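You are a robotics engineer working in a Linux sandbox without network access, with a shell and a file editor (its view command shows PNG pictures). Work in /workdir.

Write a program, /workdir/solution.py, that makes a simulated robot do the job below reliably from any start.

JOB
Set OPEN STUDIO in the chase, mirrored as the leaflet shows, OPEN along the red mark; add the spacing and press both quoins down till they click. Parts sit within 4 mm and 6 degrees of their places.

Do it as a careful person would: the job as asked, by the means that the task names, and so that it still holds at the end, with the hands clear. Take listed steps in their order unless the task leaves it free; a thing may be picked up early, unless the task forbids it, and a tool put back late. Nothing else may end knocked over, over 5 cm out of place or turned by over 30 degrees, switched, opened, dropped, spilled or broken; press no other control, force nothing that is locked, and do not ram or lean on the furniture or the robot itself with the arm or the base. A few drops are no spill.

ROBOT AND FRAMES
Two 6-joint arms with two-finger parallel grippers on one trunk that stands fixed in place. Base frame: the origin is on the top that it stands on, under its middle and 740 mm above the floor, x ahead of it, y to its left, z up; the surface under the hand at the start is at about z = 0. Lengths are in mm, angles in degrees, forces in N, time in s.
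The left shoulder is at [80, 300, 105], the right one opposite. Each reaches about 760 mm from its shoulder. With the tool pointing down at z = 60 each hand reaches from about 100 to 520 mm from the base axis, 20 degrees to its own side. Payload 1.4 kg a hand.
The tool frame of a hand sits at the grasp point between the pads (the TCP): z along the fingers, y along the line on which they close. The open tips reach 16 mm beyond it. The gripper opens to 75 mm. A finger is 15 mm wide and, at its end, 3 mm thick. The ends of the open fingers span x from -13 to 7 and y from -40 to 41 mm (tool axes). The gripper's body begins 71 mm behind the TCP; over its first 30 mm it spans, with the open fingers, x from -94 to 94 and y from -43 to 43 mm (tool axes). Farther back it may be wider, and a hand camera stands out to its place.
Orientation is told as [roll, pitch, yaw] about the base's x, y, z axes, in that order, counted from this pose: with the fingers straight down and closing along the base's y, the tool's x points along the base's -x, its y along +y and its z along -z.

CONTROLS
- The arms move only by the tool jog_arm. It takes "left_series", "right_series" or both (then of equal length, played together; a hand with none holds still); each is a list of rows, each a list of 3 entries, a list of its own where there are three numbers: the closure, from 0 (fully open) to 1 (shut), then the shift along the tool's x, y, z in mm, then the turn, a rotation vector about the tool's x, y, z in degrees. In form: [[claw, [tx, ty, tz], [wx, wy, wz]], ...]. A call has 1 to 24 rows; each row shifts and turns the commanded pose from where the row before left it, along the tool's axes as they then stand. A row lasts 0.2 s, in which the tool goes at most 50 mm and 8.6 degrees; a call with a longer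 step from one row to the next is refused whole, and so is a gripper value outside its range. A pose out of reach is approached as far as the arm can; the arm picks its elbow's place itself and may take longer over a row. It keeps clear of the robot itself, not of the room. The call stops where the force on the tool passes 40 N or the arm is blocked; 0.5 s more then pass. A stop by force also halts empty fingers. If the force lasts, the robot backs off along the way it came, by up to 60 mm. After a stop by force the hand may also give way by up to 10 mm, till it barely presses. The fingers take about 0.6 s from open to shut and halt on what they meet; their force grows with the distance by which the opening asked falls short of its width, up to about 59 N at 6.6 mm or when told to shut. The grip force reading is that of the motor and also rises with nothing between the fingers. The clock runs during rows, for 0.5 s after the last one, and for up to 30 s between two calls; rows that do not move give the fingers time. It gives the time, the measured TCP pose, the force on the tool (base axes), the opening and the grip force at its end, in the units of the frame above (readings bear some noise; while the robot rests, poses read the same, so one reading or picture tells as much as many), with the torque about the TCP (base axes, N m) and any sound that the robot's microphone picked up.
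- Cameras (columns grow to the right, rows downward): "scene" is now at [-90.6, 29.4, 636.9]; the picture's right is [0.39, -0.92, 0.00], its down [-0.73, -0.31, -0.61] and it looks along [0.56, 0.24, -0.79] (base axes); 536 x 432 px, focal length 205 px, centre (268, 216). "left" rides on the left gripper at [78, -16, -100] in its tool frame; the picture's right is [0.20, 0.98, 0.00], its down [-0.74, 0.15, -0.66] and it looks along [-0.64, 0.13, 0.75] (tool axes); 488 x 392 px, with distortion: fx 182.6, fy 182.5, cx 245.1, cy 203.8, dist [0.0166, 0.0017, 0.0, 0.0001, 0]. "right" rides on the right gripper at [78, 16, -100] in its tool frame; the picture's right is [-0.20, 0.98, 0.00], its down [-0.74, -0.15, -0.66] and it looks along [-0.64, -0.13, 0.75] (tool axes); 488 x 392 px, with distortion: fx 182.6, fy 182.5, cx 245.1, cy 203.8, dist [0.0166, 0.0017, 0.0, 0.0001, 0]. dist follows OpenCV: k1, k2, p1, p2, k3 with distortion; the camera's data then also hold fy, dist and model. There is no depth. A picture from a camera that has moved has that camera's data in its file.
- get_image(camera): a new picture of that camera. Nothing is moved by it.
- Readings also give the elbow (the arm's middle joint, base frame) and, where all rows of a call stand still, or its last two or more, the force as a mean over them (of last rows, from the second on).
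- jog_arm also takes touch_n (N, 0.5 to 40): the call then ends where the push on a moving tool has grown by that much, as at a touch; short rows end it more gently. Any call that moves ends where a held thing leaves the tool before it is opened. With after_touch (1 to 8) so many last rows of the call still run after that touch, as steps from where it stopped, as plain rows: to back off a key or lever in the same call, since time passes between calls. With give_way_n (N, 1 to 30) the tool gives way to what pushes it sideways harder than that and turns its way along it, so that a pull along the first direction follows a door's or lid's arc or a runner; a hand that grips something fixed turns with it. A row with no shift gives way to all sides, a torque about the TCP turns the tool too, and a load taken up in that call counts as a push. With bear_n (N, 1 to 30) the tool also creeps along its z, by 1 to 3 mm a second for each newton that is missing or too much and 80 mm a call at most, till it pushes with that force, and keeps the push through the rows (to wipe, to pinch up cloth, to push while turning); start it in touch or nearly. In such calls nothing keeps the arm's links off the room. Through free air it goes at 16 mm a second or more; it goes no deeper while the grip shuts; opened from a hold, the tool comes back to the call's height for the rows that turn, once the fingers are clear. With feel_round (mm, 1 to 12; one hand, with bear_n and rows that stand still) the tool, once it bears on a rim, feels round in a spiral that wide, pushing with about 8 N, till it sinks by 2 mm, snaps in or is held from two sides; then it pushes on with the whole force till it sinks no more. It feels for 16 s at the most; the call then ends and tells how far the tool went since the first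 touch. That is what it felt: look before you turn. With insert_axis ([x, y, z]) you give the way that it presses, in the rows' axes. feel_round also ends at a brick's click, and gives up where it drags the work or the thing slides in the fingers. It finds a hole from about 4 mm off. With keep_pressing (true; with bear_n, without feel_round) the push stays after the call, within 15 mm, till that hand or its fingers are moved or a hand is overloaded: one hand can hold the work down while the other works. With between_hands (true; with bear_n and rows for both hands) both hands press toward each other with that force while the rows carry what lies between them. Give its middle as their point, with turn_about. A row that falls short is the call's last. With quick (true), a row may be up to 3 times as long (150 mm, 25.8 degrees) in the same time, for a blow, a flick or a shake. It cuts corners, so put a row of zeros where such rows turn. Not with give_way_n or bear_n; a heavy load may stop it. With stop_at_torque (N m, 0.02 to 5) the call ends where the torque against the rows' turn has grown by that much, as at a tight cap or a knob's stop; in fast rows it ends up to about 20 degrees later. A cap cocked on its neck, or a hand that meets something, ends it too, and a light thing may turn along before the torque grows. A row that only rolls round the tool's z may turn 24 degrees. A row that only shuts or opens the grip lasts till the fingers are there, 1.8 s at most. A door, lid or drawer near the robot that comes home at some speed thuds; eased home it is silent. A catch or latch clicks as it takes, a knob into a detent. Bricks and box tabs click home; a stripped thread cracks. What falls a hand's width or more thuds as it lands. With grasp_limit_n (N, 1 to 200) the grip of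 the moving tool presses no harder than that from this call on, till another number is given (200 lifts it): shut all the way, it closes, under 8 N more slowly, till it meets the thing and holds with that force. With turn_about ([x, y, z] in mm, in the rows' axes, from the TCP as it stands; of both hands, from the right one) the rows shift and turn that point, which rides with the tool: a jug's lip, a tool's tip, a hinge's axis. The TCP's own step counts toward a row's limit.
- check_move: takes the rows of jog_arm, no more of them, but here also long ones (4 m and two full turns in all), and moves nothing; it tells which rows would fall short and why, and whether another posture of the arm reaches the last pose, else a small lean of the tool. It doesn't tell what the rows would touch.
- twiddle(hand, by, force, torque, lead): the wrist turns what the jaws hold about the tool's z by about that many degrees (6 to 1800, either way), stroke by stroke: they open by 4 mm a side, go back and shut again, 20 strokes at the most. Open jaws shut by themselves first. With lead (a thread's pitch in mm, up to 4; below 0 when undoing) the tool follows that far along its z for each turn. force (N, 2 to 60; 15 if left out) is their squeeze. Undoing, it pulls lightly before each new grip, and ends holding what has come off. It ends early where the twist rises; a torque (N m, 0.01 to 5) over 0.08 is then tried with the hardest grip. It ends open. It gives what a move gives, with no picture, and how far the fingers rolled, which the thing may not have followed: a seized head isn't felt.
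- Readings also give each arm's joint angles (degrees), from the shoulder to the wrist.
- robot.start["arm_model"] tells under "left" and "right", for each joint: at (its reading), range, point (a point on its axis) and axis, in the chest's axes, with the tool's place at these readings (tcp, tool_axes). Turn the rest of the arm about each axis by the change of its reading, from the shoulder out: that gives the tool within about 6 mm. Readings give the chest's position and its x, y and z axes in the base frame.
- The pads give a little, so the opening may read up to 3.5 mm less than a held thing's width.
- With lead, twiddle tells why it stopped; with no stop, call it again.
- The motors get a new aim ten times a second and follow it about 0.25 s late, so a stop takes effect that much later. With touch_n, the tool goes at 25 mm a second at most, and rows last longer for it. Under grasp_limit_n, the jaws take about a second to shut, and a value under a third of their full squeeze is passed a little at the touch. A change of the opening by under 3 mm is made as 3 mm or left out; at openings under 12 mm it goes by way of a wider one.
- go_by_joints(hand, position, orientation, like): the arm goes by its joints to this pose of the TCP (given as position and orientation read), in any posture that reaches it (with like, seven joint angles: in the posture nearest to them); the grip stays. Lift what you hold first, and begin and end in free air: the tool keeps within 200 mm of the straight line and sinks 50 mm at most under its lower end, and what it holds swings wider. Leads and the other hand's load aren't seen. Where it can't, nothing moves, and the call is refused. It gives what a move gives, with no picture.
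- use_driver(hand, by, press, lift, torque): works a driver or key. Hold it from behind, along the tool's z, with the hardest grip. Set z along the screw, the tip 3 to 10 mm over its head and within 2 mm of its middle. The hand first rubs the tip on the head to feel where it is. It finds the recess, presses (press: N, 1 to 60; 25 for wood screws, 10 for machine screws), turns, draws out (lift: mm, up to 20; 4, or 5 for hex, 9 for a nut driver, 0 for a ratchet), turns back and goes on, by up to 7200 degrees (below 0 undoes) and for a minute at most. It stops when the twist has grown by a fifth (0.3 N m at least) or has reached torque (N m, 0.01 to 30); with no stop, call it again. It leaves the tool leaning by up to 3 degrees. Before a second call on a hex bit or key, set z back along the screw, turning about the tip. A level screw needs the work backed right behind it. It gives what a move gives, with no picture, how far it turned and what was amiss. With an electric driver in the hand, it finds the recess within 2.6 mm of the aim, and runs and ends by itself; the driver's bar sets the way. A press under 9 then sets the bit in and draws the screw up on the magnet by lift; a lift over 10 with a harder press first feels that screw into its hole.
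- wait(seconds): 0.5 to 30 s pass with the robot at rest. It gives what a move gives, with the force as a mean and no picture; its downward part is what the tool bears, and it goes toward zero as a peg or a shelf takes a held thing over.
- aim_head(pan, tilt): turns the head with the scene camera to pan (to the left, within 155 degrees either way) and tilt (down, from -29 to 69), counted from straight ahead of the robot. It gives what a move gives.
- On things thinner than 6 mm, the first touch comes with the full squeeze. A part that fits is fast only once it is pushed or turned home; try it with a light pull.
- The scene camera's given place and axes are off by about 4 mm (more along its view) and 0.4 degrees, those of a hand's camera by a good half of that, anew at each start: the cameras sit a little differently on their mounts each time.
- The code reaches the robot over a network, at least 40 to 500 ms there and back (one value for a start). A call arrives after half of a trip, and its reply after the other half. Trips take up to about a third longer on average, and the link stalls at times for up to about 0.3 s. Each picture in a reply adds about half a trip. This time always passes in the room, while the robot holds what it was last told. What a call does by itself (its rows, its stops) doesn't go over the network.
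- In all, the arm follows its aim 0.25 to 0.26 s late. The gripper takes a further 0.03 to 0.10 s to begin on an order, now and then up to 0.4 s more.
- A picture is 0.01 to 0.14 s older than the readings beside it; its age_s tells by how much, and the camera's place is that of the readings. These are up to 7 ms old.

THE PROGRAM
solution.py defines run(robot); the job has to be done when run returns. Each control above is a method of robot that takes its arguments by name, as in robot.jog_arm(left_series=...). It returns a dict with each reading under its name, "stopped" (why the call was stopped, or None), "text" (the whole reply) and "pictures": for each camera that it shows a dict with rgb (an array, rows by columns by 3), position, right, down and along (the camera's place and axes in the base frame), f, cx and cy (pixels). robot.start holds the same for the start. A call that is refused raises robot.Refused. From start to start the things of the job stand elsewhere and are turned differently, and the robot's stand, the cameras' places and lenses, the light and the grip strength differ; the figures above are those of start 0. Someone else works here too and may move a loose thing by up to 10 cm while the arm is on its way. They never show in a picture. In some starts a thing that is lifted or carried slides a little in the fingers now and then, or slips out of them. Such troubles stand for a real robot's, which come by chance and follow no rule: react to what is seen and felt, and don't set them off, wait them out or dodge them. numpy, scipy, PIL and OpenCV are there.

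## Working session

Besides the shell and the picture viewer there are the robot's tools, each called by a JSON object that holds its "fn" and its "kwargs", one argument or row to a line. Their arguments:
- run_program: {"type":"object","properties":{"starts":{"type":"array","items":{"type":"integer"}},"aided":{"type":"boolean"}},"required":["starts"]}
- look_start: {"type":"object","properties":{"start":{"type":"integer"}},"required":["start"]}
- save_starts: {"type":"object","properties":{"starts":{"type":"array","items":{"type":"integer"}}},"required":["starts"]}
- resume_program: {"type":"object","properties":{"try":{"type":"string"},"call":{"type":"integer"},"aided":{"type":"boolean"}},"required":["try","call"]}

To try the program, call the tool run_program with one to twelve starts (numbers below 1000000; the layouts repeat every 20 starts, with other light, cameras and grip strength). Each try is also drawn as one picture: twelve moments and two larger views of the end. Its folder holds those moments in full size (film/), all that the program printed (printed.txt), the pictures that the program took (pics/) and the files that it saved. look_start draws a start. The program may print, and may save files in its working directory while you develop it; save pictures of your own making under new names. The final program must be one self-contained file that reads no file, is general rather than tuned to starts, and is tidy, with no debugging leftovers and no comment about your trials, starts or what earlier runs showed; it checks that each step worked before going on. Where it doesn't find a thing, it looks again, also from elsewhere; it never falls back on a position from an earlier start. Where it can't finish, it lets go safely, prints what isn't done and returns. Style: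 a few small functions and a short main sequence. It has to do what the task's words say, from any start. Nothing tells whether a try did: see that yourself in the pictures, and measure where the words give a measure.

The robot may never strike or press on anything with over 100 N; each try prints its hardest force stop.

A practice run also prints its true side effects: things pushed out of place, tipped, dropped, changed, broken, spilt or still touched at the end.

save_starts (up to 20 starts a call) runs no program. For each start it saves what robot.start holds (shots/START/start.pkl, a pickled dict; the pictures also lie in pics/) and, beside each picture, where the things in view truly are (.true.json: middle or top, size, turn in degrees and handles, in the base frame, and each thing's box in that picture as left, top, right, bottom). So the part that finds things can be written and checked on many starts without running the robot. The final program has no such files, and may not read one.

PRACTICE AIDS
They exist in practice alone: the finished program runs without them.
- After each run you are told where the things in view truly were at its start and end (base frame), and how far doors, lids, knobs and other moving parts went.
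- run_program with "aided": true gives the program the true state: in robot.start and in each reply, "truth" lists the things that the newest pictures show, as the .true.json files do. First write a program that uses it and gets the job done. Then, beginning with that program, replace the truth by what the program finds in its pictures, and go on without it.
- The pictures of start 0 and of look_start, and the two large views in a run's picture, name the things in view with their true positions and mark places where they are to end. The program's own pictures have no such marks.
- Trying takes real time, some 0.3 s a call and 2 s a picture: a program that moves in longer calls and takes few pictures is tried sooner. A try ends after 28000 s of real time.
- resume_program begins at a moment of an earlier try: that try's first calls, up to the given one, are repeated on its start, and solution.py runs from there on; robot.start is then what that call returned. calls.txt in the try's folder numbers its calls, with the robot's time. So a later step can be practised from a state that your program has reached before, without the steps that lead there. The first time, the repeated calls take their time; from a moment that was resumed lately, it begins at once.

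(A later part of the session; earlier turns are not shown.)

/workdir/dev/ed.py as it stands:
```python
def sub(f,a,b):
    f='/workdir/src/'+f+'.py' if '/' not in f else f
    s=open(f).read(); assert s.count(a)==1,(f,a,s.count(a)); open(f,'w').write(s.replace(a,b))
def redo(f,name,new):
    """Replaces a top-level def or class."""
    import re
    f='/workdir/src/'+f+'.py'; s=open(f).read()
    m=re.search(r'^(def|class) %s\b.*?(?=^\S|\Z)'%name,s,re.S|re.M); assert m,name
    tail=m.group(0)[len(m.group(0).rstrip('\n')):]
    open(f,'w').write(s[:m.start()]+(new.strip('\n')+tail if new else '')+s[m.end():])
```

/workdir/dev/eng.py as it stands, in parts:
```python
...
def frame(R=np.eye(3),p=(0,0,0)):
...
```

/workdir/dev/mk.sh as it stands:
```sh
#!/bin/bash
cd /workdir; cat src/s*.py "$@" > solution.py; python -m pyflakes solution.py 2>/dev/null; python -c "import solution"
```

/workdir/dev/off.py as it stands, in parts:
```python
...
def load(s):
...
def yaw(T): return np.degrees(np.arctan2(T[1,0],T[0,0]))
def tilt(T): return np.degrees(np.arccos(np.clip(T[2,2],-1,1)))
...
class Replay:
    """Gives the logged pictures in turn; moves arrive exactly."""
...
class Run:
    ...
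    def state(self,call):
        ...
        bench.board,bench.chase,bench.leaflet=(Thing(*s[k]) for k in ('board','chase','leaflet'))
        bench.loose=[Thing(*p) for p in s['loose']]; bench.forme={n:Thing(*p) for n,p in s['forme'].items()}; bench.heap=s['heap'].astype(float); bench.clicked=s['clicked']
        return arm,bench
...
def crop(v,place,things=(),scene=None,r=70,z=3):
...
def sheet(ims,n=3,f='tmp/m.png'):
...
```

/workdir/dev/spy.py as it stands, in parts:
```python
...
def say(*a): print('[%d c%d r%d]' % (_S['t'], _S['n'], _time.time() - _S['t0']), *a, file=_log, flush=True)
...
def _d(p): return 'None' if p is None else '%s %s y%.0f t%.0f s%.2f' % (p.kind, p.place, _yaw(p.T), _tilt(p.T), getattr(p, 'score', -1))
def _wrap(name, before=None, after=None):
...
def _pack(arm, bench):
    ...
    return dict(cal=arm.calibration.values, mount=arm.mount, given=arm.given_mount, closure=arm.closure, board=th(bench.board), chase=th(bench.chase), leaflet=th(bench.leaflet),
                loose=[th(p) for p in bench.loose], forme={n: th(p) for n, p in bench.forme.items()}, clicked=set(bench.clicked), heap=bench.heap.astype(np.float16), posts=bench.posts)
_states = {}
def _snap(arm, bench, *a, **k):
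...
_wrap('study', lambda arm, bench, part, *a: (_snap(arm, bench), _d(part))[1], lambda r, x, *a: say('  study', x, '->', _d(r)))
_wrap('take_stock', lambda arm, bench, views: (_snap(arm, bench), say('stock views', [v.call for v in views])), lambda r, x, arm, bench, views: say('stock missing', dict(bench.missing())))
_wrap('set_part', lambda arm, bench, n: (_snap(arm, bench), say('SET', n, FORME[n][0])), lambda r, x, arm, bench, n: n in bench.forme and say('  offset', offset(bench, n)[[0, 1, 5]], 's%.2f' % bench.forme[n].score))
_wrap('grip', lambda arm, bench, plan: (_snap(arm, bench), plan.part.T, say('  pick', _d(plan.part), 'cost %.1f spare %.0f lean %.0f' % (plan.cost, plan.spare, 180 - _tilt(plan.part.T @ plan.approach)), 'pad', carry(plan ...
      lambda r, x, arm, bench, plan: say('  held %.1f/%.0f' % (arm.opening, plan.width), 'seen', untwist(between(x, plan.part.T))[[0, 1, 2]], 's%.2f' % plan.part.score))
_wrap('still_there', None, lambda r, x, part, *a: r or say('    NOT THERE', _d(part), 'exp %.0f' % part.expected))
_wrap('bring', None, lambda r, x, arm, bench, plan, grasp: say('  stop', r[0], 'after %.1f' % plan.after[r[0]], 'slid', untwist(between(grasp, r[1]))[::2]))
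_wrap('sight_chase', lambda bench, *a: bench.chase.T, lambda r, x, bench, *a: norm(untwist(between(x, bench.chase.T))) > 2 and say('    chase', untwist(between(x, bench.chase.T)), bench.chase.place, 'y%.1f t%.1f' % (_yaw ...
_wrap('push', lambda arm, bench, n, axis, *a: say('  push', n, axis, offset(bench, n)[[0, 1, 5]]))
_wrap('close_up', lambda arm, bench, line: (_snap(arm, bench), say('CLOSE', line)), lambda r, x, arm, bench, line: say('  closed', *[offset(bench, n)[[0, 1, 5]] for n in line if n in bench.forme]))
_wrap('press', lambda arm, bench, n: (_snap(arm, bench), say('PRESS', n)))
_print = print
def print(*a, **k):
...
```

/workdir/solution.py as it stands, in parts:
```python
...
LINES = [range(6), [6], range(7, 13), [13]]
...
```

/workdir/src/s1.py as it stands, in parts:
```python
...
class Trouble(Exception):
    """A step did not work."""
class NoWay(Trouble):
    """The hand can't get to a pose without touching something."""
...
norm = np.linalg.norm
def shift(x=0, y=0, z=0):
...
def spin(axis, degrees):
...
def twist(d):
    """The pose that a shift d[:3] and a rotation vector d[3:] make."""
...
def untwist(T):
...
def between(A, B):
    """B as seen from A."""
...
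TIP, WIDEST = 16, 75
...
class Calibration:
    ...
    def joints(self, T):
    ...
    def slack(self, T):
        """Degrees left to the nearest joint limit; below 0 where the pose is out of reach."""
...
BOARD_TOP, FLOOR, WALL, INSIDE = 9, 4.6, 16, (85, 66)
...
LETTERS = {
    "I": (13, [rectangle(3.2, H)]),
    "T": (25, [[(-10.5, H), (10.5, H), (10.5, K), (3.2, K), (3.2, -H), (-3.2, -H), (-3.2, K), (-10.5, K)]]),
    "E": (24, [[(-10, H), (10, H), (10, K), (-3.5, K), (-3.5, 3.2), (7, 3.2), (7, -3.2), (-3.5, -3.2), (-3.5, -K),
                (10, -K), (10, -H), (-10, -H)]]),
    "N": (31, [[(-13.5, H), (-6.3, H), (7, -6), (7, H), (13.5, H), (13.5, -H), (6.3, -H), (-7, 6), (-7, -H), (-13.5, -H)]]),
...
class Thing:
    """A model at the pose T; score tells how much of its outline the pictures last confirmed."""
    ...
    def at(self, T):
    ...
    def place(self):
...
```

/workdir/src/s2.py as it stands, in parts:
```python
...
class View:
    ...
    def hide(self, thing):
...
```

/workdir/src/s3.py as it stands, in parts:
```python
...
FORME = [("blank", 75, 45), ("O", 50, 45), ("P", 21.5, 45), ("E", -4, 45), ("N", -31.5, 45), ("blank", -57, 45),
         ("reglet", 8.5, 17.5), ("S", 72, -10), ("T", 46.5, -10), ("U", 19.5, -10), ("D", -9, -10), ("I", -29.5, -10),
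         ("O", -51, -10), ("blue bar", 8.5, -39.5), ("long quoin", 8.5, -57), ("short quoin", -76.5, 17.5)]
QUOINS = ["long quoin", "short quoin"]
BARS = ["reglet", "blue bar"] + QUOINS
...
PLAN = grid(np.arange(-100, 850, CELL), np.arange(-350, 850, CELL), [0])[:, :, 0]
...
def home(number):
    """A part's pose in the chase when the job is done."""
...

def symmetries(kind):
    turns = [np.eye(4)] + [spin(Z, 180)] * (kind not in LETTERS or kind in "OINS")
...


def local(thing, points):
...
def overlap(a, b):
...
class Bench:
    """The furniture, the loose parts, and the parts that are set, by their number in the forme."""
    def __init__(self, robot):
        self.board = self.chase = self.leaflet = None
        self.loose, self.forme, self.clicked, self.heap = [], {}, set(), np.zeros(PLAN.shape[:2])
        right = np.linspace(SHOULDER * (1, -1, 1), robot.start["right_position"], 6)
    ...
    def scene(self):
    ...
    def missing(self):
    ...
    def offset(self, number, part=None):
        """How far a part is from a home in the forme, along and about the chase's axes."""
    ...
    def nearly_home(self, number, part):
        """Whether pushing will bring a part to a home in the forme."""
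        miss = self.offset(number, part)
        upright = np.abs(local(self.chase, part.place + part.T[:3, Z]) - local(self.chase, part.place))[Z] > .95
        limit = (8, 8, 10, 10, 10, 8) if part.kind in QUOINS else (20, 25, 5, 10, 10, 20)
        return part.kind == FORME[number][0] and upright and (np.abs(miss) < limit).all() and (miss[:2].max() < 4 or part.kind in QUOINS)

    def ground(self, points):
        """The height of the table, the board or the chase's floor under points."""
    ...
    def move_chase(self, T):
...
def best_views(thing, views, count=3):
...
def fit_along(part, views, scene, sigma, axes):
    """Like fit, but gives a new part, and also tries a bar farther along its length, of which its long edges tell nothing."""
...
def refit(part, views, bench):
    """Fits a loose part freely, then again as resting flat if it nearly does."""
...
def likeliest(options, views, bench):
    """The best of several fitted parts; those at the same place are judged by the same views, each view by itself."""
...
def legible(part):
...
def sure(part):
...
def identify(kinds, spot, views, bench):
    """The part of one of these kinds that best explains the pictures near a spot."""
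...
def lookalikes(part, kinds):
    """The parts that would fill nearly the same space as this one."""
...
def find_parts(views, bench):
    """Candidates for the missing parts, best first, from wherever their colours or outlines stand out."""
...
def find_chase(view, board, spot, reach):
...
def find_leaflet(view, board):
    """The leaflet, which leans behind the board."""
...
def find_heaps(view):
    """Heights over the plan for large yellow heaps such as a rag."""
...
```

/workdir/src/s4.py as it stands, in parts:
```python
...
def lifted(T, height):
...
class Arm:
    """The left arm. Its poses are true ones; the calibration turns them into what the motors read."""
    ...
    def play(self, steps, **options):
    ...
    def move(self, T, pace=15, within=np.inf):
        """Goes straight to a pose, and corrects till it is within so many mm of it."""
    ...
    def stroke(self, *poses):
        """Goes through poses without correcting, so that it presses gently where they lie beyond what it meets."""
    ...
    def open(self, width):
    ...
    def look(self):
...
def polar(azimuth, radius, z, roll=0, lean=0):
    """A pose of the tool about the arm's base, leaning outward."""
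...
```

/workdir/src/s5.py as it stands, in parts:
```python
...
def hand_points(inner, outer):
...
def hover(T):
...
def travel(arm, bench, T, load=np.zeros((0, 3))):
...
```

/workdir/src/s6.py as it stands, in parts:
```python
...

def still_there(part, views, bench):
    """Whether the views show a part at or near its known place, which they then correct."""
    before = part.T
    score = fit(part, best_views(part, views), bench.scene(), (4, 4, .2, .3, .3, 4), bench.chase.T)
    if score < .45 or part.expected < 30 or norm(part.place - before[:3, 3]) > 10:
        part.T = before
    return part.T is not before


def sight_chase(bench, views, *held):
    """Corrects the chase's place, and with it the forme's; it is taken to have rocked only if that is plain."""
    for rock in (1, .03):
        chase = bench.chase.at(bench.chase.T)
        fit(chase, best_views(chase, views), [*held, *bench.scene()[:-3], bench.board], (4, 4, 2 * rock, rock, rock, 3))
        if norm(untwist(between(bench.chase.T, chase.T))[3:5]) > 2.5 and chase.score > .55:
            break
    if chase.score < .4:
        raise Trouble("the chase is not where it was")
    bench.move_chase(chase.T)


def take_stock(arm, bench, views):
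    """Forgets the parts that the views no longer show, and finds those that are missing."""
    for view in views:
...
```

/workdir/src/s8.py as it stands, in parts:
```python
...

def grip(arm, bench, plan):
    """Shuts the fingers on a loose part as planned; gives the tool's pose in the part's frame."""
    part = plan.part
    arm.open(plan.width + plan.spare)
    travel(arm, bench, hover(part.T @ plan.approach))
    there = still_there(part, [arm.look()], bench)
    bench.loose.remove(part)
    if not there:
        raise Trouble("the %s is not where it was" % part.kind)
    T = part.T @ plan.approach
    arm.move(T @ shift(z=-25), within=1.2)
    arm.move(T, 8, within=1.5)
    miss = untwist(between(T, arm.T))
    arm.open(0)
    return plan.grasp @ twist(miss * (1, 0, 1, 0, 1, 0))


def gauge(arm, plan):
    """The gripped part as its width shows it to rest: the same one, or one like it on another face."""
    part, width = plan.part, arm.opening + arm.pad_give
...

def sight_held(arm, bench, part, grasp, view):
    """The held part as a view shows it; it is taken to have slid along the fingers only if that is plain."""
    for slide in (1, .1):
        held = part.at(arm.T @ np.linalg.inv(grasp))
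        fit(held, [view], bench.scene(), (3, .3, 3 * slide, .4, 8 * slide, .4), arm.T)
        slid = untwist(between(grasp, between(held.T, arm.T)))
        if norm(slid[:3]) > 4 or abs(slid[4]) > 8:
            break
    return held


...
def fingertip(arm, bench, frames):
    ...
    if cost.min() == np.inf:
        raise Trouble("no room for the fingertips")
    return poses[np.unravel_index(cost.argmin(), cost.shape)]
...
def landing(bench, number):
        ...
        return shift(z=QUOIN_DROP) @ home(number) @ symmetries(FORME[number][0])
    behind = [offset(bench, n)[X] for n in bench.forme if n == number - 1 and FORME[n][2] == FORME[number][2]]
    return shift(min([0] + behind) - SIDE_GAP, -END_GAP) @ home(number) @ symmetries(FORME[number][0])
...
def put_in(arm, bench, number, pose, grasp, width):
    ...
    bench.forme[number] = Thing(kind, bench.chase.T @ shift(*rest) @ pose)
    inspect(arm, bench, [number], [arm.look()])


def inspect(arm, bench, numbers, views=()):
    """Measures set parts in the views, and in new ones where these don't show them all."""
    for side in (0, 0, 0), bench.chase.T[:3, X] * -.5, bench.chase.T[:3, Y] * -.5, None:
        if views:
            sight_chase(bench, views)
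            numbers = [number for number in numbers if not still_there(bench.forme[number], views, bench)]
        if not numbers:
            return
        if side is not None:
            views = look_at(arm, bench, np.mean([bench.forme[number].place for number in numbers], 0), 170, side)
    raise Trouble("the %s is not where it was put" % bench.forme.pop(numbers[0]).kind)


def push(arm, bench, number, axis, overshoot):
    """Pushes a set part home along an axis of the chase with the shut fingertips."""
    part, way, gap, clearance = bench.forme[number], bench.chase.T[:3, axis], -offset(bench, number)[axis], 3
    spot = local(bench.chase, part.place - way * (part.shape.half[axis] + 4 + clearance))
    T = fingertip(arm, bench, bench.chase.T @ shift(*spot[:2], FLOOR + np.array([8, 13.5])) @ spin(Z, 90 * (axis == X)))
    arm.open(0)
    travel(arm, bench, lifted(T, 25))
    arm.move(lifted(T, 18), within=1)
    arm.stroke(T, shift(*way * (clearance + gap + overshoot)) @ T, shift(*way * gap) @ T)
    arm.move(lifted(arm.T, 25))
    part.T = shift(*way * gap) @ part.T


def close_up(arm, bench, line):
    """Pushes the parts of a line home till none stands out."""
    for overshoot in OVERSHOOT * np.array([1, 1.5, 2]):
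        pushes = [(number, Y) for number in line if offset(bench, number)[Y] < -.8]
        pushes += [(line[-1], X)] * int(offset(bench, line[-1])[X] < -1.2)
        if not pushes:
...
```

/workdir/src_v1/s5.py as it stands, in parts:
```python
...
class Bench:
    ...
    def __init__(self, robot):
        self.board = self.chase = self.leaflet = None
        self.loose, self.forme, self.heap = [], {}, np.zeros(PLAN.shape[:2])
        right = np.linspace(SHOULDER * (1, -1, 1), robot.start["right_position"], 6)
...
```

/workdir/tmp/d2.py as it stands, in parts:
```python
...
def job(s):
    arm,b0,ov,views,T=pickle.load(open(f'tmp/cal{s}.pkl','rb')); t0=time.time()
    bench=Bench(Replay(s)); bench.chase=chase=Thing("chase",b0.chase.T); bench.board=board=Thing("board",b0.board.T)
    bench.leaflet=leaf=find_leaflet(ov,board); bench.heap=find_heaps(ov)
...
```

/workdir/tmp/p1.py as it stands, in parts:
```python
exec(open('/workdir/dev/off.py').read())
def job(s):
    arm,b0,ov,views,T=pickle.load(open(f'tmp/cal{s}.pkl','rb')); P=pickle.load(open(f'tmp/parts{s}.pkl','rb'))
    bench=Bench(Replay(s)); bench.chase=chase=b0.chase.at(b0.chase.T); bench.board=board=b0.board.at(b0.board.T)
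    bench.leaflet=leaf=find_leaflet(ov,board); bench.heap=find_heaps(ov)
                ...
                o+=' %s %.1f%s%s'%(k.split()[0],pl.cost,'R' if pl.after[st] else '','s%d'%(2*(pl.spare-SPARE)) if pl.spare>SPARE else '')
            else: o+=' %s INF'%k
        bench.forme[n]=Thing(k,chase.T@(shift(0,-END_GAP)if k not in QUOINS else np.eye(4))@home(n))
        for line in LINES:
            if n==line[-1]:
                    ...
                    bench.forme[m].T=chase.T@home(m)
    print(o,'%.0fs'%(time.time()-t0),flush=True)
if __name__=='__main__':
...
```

```bash
cd /workdir; cat > tmp/e.py <<'E'
exec(open('/workdir/dev/ed.py').read())
sub('s3','''        miss = self.offset(number, part)
        upright = np.abs(local(self.chase, part.place + part.T[:3, Z]) - local(self.chase, part.place))[Z] > .95
        limit = (8, 8, 10, 10, 10, 8) if part.kind in QUOINS else (20, 25, 5, 10, 10, 20)
        return part.kind == FORME[number][0] and upright and (np.abs(miss) < limit).all() and (miss[:2].max() < 4 or part.kind in QUOINS)
''','''        middle, limit = (0, (12, 12, 10, 10, 10, 8)) if part.kind in QUOINS else ((-8, -10, 0, 0, 0, 0), (13, 15, 5, 10, 10, 20))
        return part.kind == FORME[number][0] and (np.abs(self.offset(number, part) - middle) < limit).all()
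''')
sub('s3','''    def ground(self, points):''','''    def add(self, part):
        """Takes up a part that was found: as set if it is nearly home, else as loose."""
        for number in range(len(FORME)):
            if number not in self.forme and (number == 0 or number - 1 in self.forme) and self.nearly_home(number, part):
                self.forme[number] = part
                return
        self.loose.append(part)

    def ground(self, points):''')
redo('s6','study','''
def study(arm, bench, part, views, kinds):
    """Adds close views of a part from both sides, and decides anew which of the kinds it is and how it rests."""
    length = part.T[:3, X if part.kind in BARS else Y]
    side = .8 * (np.cross(length, (0, 0, 1)) if abs(length[Z]) < .7 else part.T[:3, Z])
    bench.loose.append(part)
    for sign in (1, -1):
        views += look_at(arm, bench, part.place, 130 + part.shape.radius, sign * side)
    bench.loose.remove(part)
    if not views:
        return None
    options = [identify(kinds, part.place, views, bench)]
    for model in part, options[0]:
        fresh = [option for option in lookalikes(model, kinds) if model is part or not overlap(model, part)]
        options += [refit(option, best_views(model, views), bench) for option in fresh]
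    part = likeliest(options, views, bench)
    return part if part.score > .55 and not any(overlap(part, other) for other in bench.scene()[:-3]) else None
''')
redo('s6','still_there','''
def still_there(part, views, bench):
    """Whether the views show a part at or near its known place, which they then correct."""
    axes, least = (np.eye(4), .52) if part in bench.loose else (bench.chase.T, .45)
    seen = fit_along(part, best_views(part, views), bench.scene(), (4, 4, .2, .3, .3, 4), axes)
    there = seen.score > least and seen.expected > 15 and norm(seen.place - part.place) < 10
    if there:
        part.T, part.score = seen.T, seen.score
    return there


def glances(arm, bench, place, views):
    """The views at hand, then new ones of a place, from above and from two sides."""
    sides = np.zeros(3), *bench.chase.T[:3, :2].T * -.5
    return filter(None, itertools.chain([views], (look_at(arm, bench, place, 170, side) for side in sides)))


def confirm(arm, bench, part, views):
    """Whether a loose part is still there; if not, it is forgotten."""
    if not any(still_there(part, some, bench) for some in glances(arm, bench, part.place, views)):
        bench.loose.remove(part)
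    return part in bench.loose
''')
redo('s6','take_stock','''
def inspect(arm, bench, numbers, views=()):
    """Measures set parts, in new views if need be; those that are not nearly home are forgotten and given back."""
    for views in glances(arm, bench, np.mean([bench.forme[n].place for n in numbers], 0), views):
        sight_chase(bench, views)
        numbers = [n for n in numbers if not (still_there(bench.forme[n], views, bench) and bench.nearly_home(n, bench.forme[n]))]
        if not numbers:
            break
    return [bench.forme.pop(n) for n in numbers]


def take_stock(arm, bench, views):
    """Forgets the parts that are no longer where they were, and finds those that are missing."""
    for view in views:
        view.hide(bench.leaflet)
    try:
        sight_chase(bench, views)
    except Trouble:
        bench.move_chase(find_chase(best_views(bench.chase, views)[0], bench.board, bench.chase.place, 130).T)
        sight_chase(bench, views)
    for part in list(bench.loose):
        confirm(arm, bench, part, views)
    if bench.forme:
        inspect(arm, bench, list(bench.forme))
    for part in find_parts(views, bench) if bench.missing() else []:
        kinds = [kind for kind in bench.missing() if (kind in BARS) == (part.kind in BARS)]
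        if kinds and not (sure(part) and part.kind in kinds):
            part = study(arm, bench, part, views, kinds)
        if kinds and part:
            bench.add(part)
''')
for f in ('home','symmetries','offset','inspect','work','run'): redo('s8',f,'')
redo('s8','grip','''
def grip(arm, bench, plan):
    """Shuts the fingers on a loose part as planned; gives the tool's pose in the part's frame."""
    part = plan.part
    arm.open(plan.width + plan.spare)
    travel(arm, bench, hover(part.T @ plan.approach))
    if not confirm(arm, bench, part, [arm.look()]):
        raise Trouble("the %s is not where it was" % part.kind)
    T = part.T @ plan.approach
    arm.open(plan.width + plan.spare)
    if norm(untwist(between(arm.T, hover(T)))) > 25:
        travel(arm, bench, hover(T))
    arm.move(T @ shift(z=-25), within=1.2)
    bench.loose.remove(part)
    arm.move(T, 8, within=1.5)
    miss = untwist(between(T, arm.T))
    arm.open(0)
    return plan.grasp @ twist(miss * (1, 0, 1, 0, 1, 0))
''')
redo('s8','sight_held','''
def sight_held(arm, bench, part, grasp, view):
    """The held part as a view shows it; it is taken to have slid along the fingers only if that is plain."""
    for slide in (1, .1):
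        held = fit_along(part.at(arm.T @ np.linalg.inv(grasp)), [view], bench.scene(), (3, .3, 3 * slide, .4, 8 * slide, .4), arm.T)
        slid = untwist(between(grasp, between(held.T, arm.T)))
        if abs(slid[Z]) > 4 or abs(slid[4]) > 8:
            break
    return held
''')
sub('s8','offset(bench, n)[X] for n in bench.forme','bench.offset(n)[X] for n in bench.forme')
redo('s8','set_part','''
def settle(arm, bench, part, before):
    """Takes up a part that was put down to be taken anew; one that has turned its marks into sight is read again."""
    unread = [other for other in bench.loose if other.kind in LETTERS and not legible(other)]
    if legible(part) and not legible(before):
        seen = study(arm, bench, part, [], sorted({part.kind, *[other.kind for other in unread], *bench.missing() & Counter(list(LETTERS))}))
        for other in unread:
            if seen and seen.kind == other.kind and seen.kind not in bench.missing():
                bench.loose[bench.loose.index(other)] = Thing(part.kind, other.T)
                break
        part = seen or part
    elif part.kind in QUOINS and abs(part.T[Z, X]) > .7:
        part = study(arm, bench, part, [], [part.kind]) or part
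    bench.loose.append(part)


def set_part(arm, bench, number):
    """Brings a part into the chase, turning it or fetching it nearer on the way if need be."""
    kind = FORME[number][0]
    for _ in range(10):
        plans = [Plan(arm, bench, part, bench.chase.T @ landing(bench, number)) for part in bench.loose if part.kind == kind]
        plan = min(plans, key=lambda plan: plan.cost, default=None)
        if not plan or plan.cost == np.inf:
            bench.loose = [part for part in bench.loose if part.kind != kind]
            raise Trouble("the %s %s" % (kind, "can't be taken" if plan else "is missing"))
        grasp = grip(arm, bench, plan)
        part = gauge(arm, plan)
        if plan.gauging or part is not plan.part:
            let_go(arm, arm.opening + 4)
            bench.loose.append(part)
            continue
        stop, grasp = bring(arm, bench, plan, grasp)
        if plan.after[stop] == 0:
            return put_in(arm, bench, number, landing(bench, number)[stop], grasp, plan.width)
        put_down(arm, plan.stops[stop] @ grasp, plan.width)
        settle(arm, bench, part.at(plan.stops[stop]), part)
    raise Trouble("the %s did not come right" % kind)
''')
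sub('s8','''    inspect(arm, bench, [number], [arm.look()])
''','''    check(arm, bench, [number], [arm.look()])


def check(arm, bench, numbers, views=()):
    for part in inspect(arm, bench, numbers, views):
        raise Trouble("the %s is not where it was put" % part.kind)
''')
redo('s8','push','''
def push(arm, bench, number, axis, overshoot):
    """Pushes a set part home along an axis of the chase with the shut fingertips, if there is room for them."""
    part, miss, clearance = bench.forme[number], bench.offset(number)[axis], 3
    way, gap = bench.chase.T[:3, axis] * -np.sign(miss), abs(miss)
    spot = local(bench.chase, part.place - way * (np.abs(way @ part.T[:3, :3]) @ part.shape.half + 4 + clearance))
    heights = FLOOR + np.array([8, 13.5] + [19.5] * (part.kind in QUOINS))
    with suppress(NoWay):
        T = fingertip(arm, bench, bench.chase.T @ shift(*spot[:2], heights) @ spin(Z, 90 * (axis == X)))
        arm.open(0)
        travel(arm, bench, lifted(T, 25))
        arm.move(lifted(T, 18), within=1)
        arm.stroke(T, shift(*way * (clearance + gap + overshoot)) @ T, shift(*way * gap) @ T)
        arm.move(lifted(arm.T, 25))
        part.T = shift(*way * gap) @ part.T
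''')
sub('s8','raise Trouble("no room for the fingertips")','raise NoWay("no room for the fingertips")')
redo('s8','close_up','''
def close_up(arm, bench, number):
    """Pushes a part against its neighbour if it stands off; after the last of a line, the whole line is pushed home."""
    whole = FORME[number + 1][2] != FORME[number][2]
    line = [n for n in range(number + 1) if FORME[n][2] == FORME[number][2]] if whole else [number]
    for overshoot in OVERSHOOT * np.array([1, 1.5, 2]):
        pushes = [(n, Y) for n in line if whole and bench.offset(n)[Y] < -.8]
        pushes += [(number, X)] * int(bench.offset(number)[X] < (-1.2 if whole else -4))
        if not pushes:
            break
        for n, axis in pushes:
            push(arm, bench, n, axis, overshoot)
        check(arm, bench, line)
''')
redo('s8','press','''
def press(arm, bench, number, clicks):
    """Presses a quoin down by its ribs till there are more clicks than these."""
    along = QUOINS.index(FORME[number][0])
    for spot in (0, 15, -15):
        if arm.clicks > clicks:
            break
        if abs(bench.offset(number)[along]) > 2.5:
            push(arm, bench, number, along, 1)
        quoin = bench.forme[number]
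        T = fingertip(arm, bench, quoin.T @ shift(spot, 0, np.array([quoin.shape.half[Z] + 10])) @ spin(Z, np.array([0, 90])))
        arm.open(0)
        travel(arm, bench, lifted(T, 20))
        arm.move(T, 8, within=1)
        arm.stroke(lifted(T, -8))
        arm.play([np.zeros(6)] * 24, bear_n=30)
        arm.move(lifted(T, 30), within=5)
        check(arm, bench, [number])
    if arm.clicks == clicks:
        raise Trouble("the %s does not click" % FORME[number][0])
''')
open('/workdir/src/s9.py','w').write('''

# ---------------------------------------------------------------- the job

def work(arm, bench, last, attempt):
    """Does what is still to be done up to a part of the forme; another attempt begins by taking stock."""
    if attempt:
        take_stock(arm, bench, survey(arm, bench, attempt))
    for number, (kind, _, _) in enumerate(FORME[:last + 1]):
        if number not in bench.forme:
            set_part(arm, bench, number)
        if kind in QUOINS:
            press(arm, bench, number, QUOINS.index(kind))
        elif number + 1 not in bench.forme and (attempt or number == last):
            close_up(arm, bench, number)


def persist(arm, step, attempts):
    """Whether a step works within so many attempts; after each failure the hand is drawn clear."""
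    for attempt in range(attempts):
        try:
            step(attempt)
            return True
        except Trouble as trouble:
            print("Setback:", trouble)
            back_off(arm)
    return False


def park(arm, bench):
    """Takes a last look at the forme and lifts the open hand away."""
    if bench.forme:
        inspect(arm, bench, list(bench.forme))
    travel(arm, bench, polar(40, 280, 170))
    arm.open(WIDEST)


def undone(arm, bench):
    astray = lambda miss: norm(miss[:3]) > 4 or norm(miss[3:]) > 6
    return (["the %s is not in its place" % kind for number, (kind, _, _) in enumerate(FORME)
             if number not in bench.forme or astray(bench.offset(number))]
            + ["the %s has not clicked" % kind for kind in QUOINS[arm.clicks:]])


def run(robot):
    arm, bench = Arm(robot), Bench(robot)
    if persist(arm, lambda attempt: find_feet(arm, bench), 3):
        for number in range(len(FORME)):
            if not persist(arm, lambda attempt: work(arm, bench, number, attempt), 5):
                break
        persist(arm, lambda attempt: park(arm, bench), 2)
    faults = undone(arm, bench)
    print("Not done: " + "; ".join(faults) if faults else "The forme is set and locked.")
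''')
sub('s3','self.loose, self.forme, self.clicked, self.heap = [], {}, set(), np.zeros(PLAN.shape[:2])','self.loose, self.forme, self.heap = [], {}, np.zeros(PLAN.shape[:2])')
E
python tmp/e.py; python - <<'E'
exec(open('/workdir/dev/ed.py').read())
f='/workdir/dev/spy.py'
s=open(f).read()
s=s.replace("clicked=set(bench.clicked), ","").replace("offset(bench, n)","bench.offset(n)")
s=s.replace("""_wrap('close_up', lambda arm, bench, line: (_snap(arm, bench), say('CLOSE', line)), lambda r, x, arm, bench, line: say('  closed', *[bench.offset(n)[[0, 1, 5]] for n in line if n in bench.forme]))""",
"""_wrap('close_up', lambda arm, bench, n: (_snap(arm, bench), _S['n'])[1], lambda r, x, arm, bench, n: _S['n'] > x and say('  closed', *[bench.offset(m)[[0, 1, 5]] for m in range(n + 1) if m in bench.forme and FORME[m][2] == FORME[n][2]]))
_wrap('park', lambda arm, bench: _snap(arm, bench), lambda r, x, arm, bench: say('FINAL', *[bench.offset(m)[[0, 1, 5]] for m in sorted(bench.forme)]))
_wrap('sight_held', None, lambda r, x, *a: _S.update(held=r.score))
_wrap('fit_along', None, lambda r, x, *a: _S.update(seen=r))""")
s=s.replace("""lambda arm, bench, n: (_snap(arm, bench), say('PRESS', n)))""","""lambda arm, bench, n, c: arm.clicks <= c and (_snap(arm, bench), say('PRESS', n)))""")
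s=s.replace("""_d(part), 'exp %.0f' % part.expected))""","""_d(part), 'seen', _d(_S['seen']), 'exp %.0f' % _S['seen'].expected))""")
s=s.replace("""untwist(between(grasp, r[1]))[::2]))""","""untwist(between(grasp, r[1]))[::2], 's%.2f' % _S['held']))""")
open(f,'w').write(s)
sub('/workdir/dev/off.py',"; bench.clicked=s['clicked']","")
s=open('/workdir/tmp/p1.py').read()
s=s.replace('b0.chase.at(b0.chase.T)','Thing("chase",b0.chase.T)').replace('b0.board.at(b0.board.T)','Thing("board",b0.board.T)')
s=s[:s.index("        for line in LINES")]+"""        if k not in QUOINS and FORME[n+1][2]!=v:
            for m in range(n+1):
                if FORME[m][2]==v: bench.forme[m].T=chase.T@home(m)
"""+s[s.index("    print(o,"):]
s=s.replace("o+=' %s INF'%k","o+=' %s INF %s t%.0f'%(k,pl.part.place,tilt(pl.part.T))")
open('/workdir/tmp/p1.py','w').write(s)
E
dev/mk.sh dev/spy.py; python tmp/p1.py
```

```text
0:  blank 0.2R O 0.7 P 0.6 E 21.8R N 0.9 blank 0.2R reglet 2.7 S 1.4 T 1.4 U 3.3s10 D 3.1 I 12.2Rs10 O 1.4 blue 2.7 long 1.6 16s
2:  blank 0.8R O 1.2 P 7.2R E 2.3 N 1.1 blank INF [701.4 314.7   9. ] t0 reglet 30.5R S 1.4 T 2.4 U 9.0R I 4.0 O 2.8 blue 3.2 long 17.7R short 22.2R 28s
3:  blank 0.8R O 1.7 P 8.1R E 1.7 N 3.8 blank 1.0R reglet 2.8 S 1.4 T 6.5R D 2.4 I 1.9 O 4.3 blue 2.8 long 1.6 short 18.0R 21s
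5:  blank 0.2R O 0.9 P 15.3R E 0.6 N 1.8 blank 0.9R reglet 2.7 S 2.9 T 1.7 U 1.5 D 2.4 I 8.4R O 1.5 blue 2.8 long 1.6 short 28.6R 18s
6:  blank 1.0R O 0.6 P 9.8R E 1.7 N 4.3 blank 2.1R reglet 2.8 S 1.4 T 1.9 U 15.9R D 7.0R I 9.0R O 1.7 blue 2.8 long 1.9 short 23.6R 23s
8:  blank 0.2R O 2.1 P 1.1 N 3.7 blank 0.9R reglet 2.8 S 1.4 T 1.4 U 7.9R D 7.2R I 9.5R O 3.2 blue 2.8 short 27.8R 20s
9:  blank 0.2R O 0.9 P 3.7s10 E 5.3s10 N 3.6s10 blank 0.8R reglet 2.9 S 2.4 T 6.6R U 3.4s10 D 6.7R I 8.6R O 1.9 blue 2.8 long 1.9 short quoin INF [114.7 169.7   7.9] t90 20s
10:  blank 0.9R O 0.6 P 2.9s10 E 1.6 N 2.1 blank 1.7R reglet 2.7 S 1.4 T 1.4 U 8.9R D 8.5R I 16.3Rs20 O 2.1 blue 2.8 long 1.6 short 20.1R 22s
14:  blank 0.0R O 0.9 P 7.5R E 1.9 N 0.8 blank 1.1R reglet 2.8 S 1.4 T 2.4 U 11.1Rs10 D 5.8s10 I 8.6R O 1.4 blue 2.8 long 1.6 short 21.4R 23s
19:  blank 0.2R O 1.0 P 8.3R E 4.8 N 0.9 blank 1.0R reglet 2.9 S 1.5 T 1.6 U 1.6 D 5.9R I 3.9s10 O 7.6R blue 2.7 short 24.0Rs10 25s
```

```bash
cd /workdir; cat > tmp/t.py <<'E'
exec(open('/workdir/dev/off.py').read())
ims=[]
for s,k in ((9,'short quoin'),(2,'blank')):
    arm,b0,ov,views,T=pickle.load(open(f'tmp/cal{s}.pkl','rb')); P=pickle.load(open(f'tmp/parts{s}.pkl','rb'))
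    bench=Bench(Replay(s)); bench.chase=chase=Thing('chase',b0.chase.T); bench.board=board=Thing('board',b0.board.T)
    bench.leaflet=leaf=find_leaflet(ov,board); bench.heap=find_heaps(ov)
    for p in P:
        if p.kind!=k: continue
        print(p.place,yaw(p.T),tilt(p.T),p.score)
        if s==9 or p.place[0]>650 or p.score<.66 and p.score>.55:
            for v in best_views(p,views,2): ims.append(crop(v,p.place,[p],[p],r=60,z=3))
    if s==9:
        part=[p for p in P if p.kind==k][0]; bench.loose=[part]
        G,widths,poor=grasps(k); poses=part.T@G; lean=np.degrees(np.arccos(-poses[:,2,2]))
        sl=np.minimum(arm.calibration.slack(poses),arm.calibration.slack(hover(poses)))
        for w in (16,21):
            m=(widths==w)&(lean<61)
            if m.any():
                room=bench.room(poses[m],hand_points(w,w+12),part); print(w,m.sum(),(sl[m]>1.5).sum(),(room>1).sum(),((sl[m]>1.5)&(room>1)).sum(), sl[m].max())
                for i in np.argsort(-sl[m])[:6]: print(sl[m][i].round(1),room[i].round(1),lean[m][i].round(),arm.calibration.joints(poses[m][i]))
        print(chase.place,yaw(chase.T),local(chase,part.place))
sheet(ims)
E
python tmp/t.py | cut -c1-300
```

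```text
[114.7 169.7   7.9] 67.35690138657365 90.15563493985383 0.7862964504516441
21 362 197 34 26 20.457197195534405
20.5 -3.0 10.0 [-74.7 -17.2 142.5  49.6   5.9  39.3]
19.7 -3.3 10.0 [-74.7 -16.8 143.2  48.5   5.9  39.3]
19.6 -1.4 10.0 [-74.7 -17.7 141.7  50.7   5.9  39.3]
18.0 1.6 10.0 [-70.5 -21.1 144.9  51.5   6.4  43.5]
17.6 4.3 10.0 [-70.5 -21.5 144.2  52.6   6.4  43.5]
17.6 -4.0 0.0 [-80.   -7.8 137.3  53.1  -0.3  34.6]
[269.9 277.3   9.1] 47.15733865228247 [-184.5   40.6   -0.8]
[451.2 432.4  18. ] 33.80084540006264 0.017685661782921244 0.7968056390242938
[701.4 314.7   9. ] 10.736774663719036 0.009148195943888646 0.6991655178833958
[331.3 439.    9. ] 101.54296325495362 0.03382699928553997 0.5882843955769551
[ 88.7 107.8  15.3] 148.9403847349042 25.949148455349807 0.5113467128855471
[178.5 193.   26.6] 133.73594297182785 0.9048310177666044 0.5096053230646213
```

View /workdir/tmp/m.png

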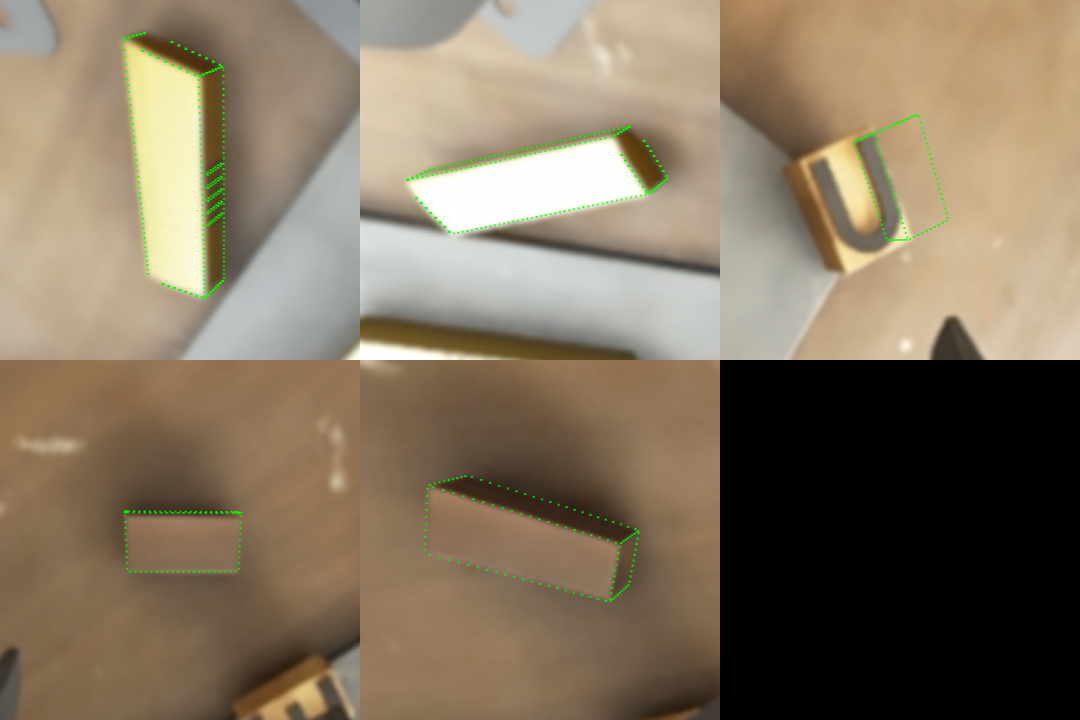

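```bash
cd /workdir; cat > tmp/t.py <<'E'
exec(open('/workdir/dev/off.py').read())
for s in (9,5,10):
    k='short quoin'
    arm,b0,ov,views,T=pickle.load(open(f'tmp/cal{s}.pkl','rb')); P=pickle.load(open(f'tmp/parts{s}.pkl','rb'))
    bench=Bench(Replay(s)); bench.chase=chase=Thing('chase',b0.chase.T); bench.board=board=Thing('board',b0.board.T)
    bench.leaflet=leaf=find_leaflet(ov,board); bench.heap=find_heaps(ov)
    part=[p for p in P if p.kind==k][0]; bench.loose=[part]
    for n in range(15): bench.forme[n]=Thing(FORME[n][0],chase.T@home(n))
    G,widths,poor=grasps(k); goals=chase.T@landing(bench,15)
    direct=awkwardness(arm,bench,goals[:,None]@G,widths,3,part).min(0)
    print(s,'goal',goals[0][:3,3],yaw(goals[0]),'direct',np.sort(direct+poor)[:40:4],(direct<99).sum())
    take=awkwardness(arm,bench,part.T@G,widths,SPARE,part)+poor; print('take',np.sort(take)[:40:4])
    rests,shaky=resting_poses(bench,part); handling=awkwardness(arm,bench,rests[:,None]@G,widths,SPARE,part); onward=direct
    for _ in range(5):
        after=REGRASP+shaky+(handling+poor+onward).min(1); onward=np.minimum(direct,(handling+after[:,None]).min(0))
        print(after.reshape(2,5,-1).min(2).ravel(),(take+onward).min())
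    print(rests[0,:3,3],rests[-1,:3,3])
E
python tmp/t.py | cut -c1-300
```

```text
9 goal [205.  233.1  33.5] 137.1572400531067 direct [inf inf inf inf inf inf inf inf inf inf] 0
take [0.7 1.2 1.4 1.8 2.4 2.9 3.7 inf inf inf]
[inf inf inf inf inf inf inf inf inf inf] inf
[inf inf inf inf inf inf inf inf inf inf] inf
[inf inf inf inf inf inf inf inf inf inf] inf
[inf inf inf inf inf inf inf inf inf inf] inf
[inf inf inf inf inf inf inf inf inf inf] inf
[200.   58.   19.5] [368.  522.   42.5]
5 goal [398.1 249.7  35.2] -44.79908576749115 direct [2.6 4.4 inf inf inf inf inf inf inf inf] 8
take [3.1 inf inf inf inf inf inf inf inf inf]
[ 7. inf inf inf inf  7. inf inf inf inf] inf
[ 7.   inf  inf 16.2 16.2  7.   inf  inf 16.2 16.2] inf
[ 7.  24.3 24.3 16.2 16.2  7.  24.3 24.3 16.2 16.2] 28.619312139118147
[ 7.  24.3 24.3 16.2 16.2  7.  24.3 24.3 16.2 16.2] 28.619312139118147
[ 7.  24.3 24.3 16.2 16.2  7.  24.3 24.3 16.2 16.2] 28.619312139118147
[296.  450.   10.5] [368.  522.   42.5]
10 goal [397.9 243.9  34.9] -45.11925413194992 direct [2.6 4.4 inf inf inf inf inf inf inf inf] 8
take [0.6 0.8 0.9 1.1 1.2 1.3 1.7 2.1 2.5 2.6]
[ 7. inf inf inf inf  7. inf inf inf inf] inf
[ 7.   inf  inf 16.1 16.1  7.   inf  inf 16.1 16.1] 20.116871312537242
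[ 7.  24.3 24.3 16.1 16.1  7.  24.3 24.3 16.1 16.1] 20.116871312537242
[ 7.  24.3 24.3 16.1 16.1  7.  24.3 24.3 16.1 16.1] 20.116871312537242
[ 7.  24.3 24.3 16.1 16.1  7.  24.3 24.3 16.1 16.1] 20.116871312537242
[296.  450.   10.5] [368.  522.   42.5]
```

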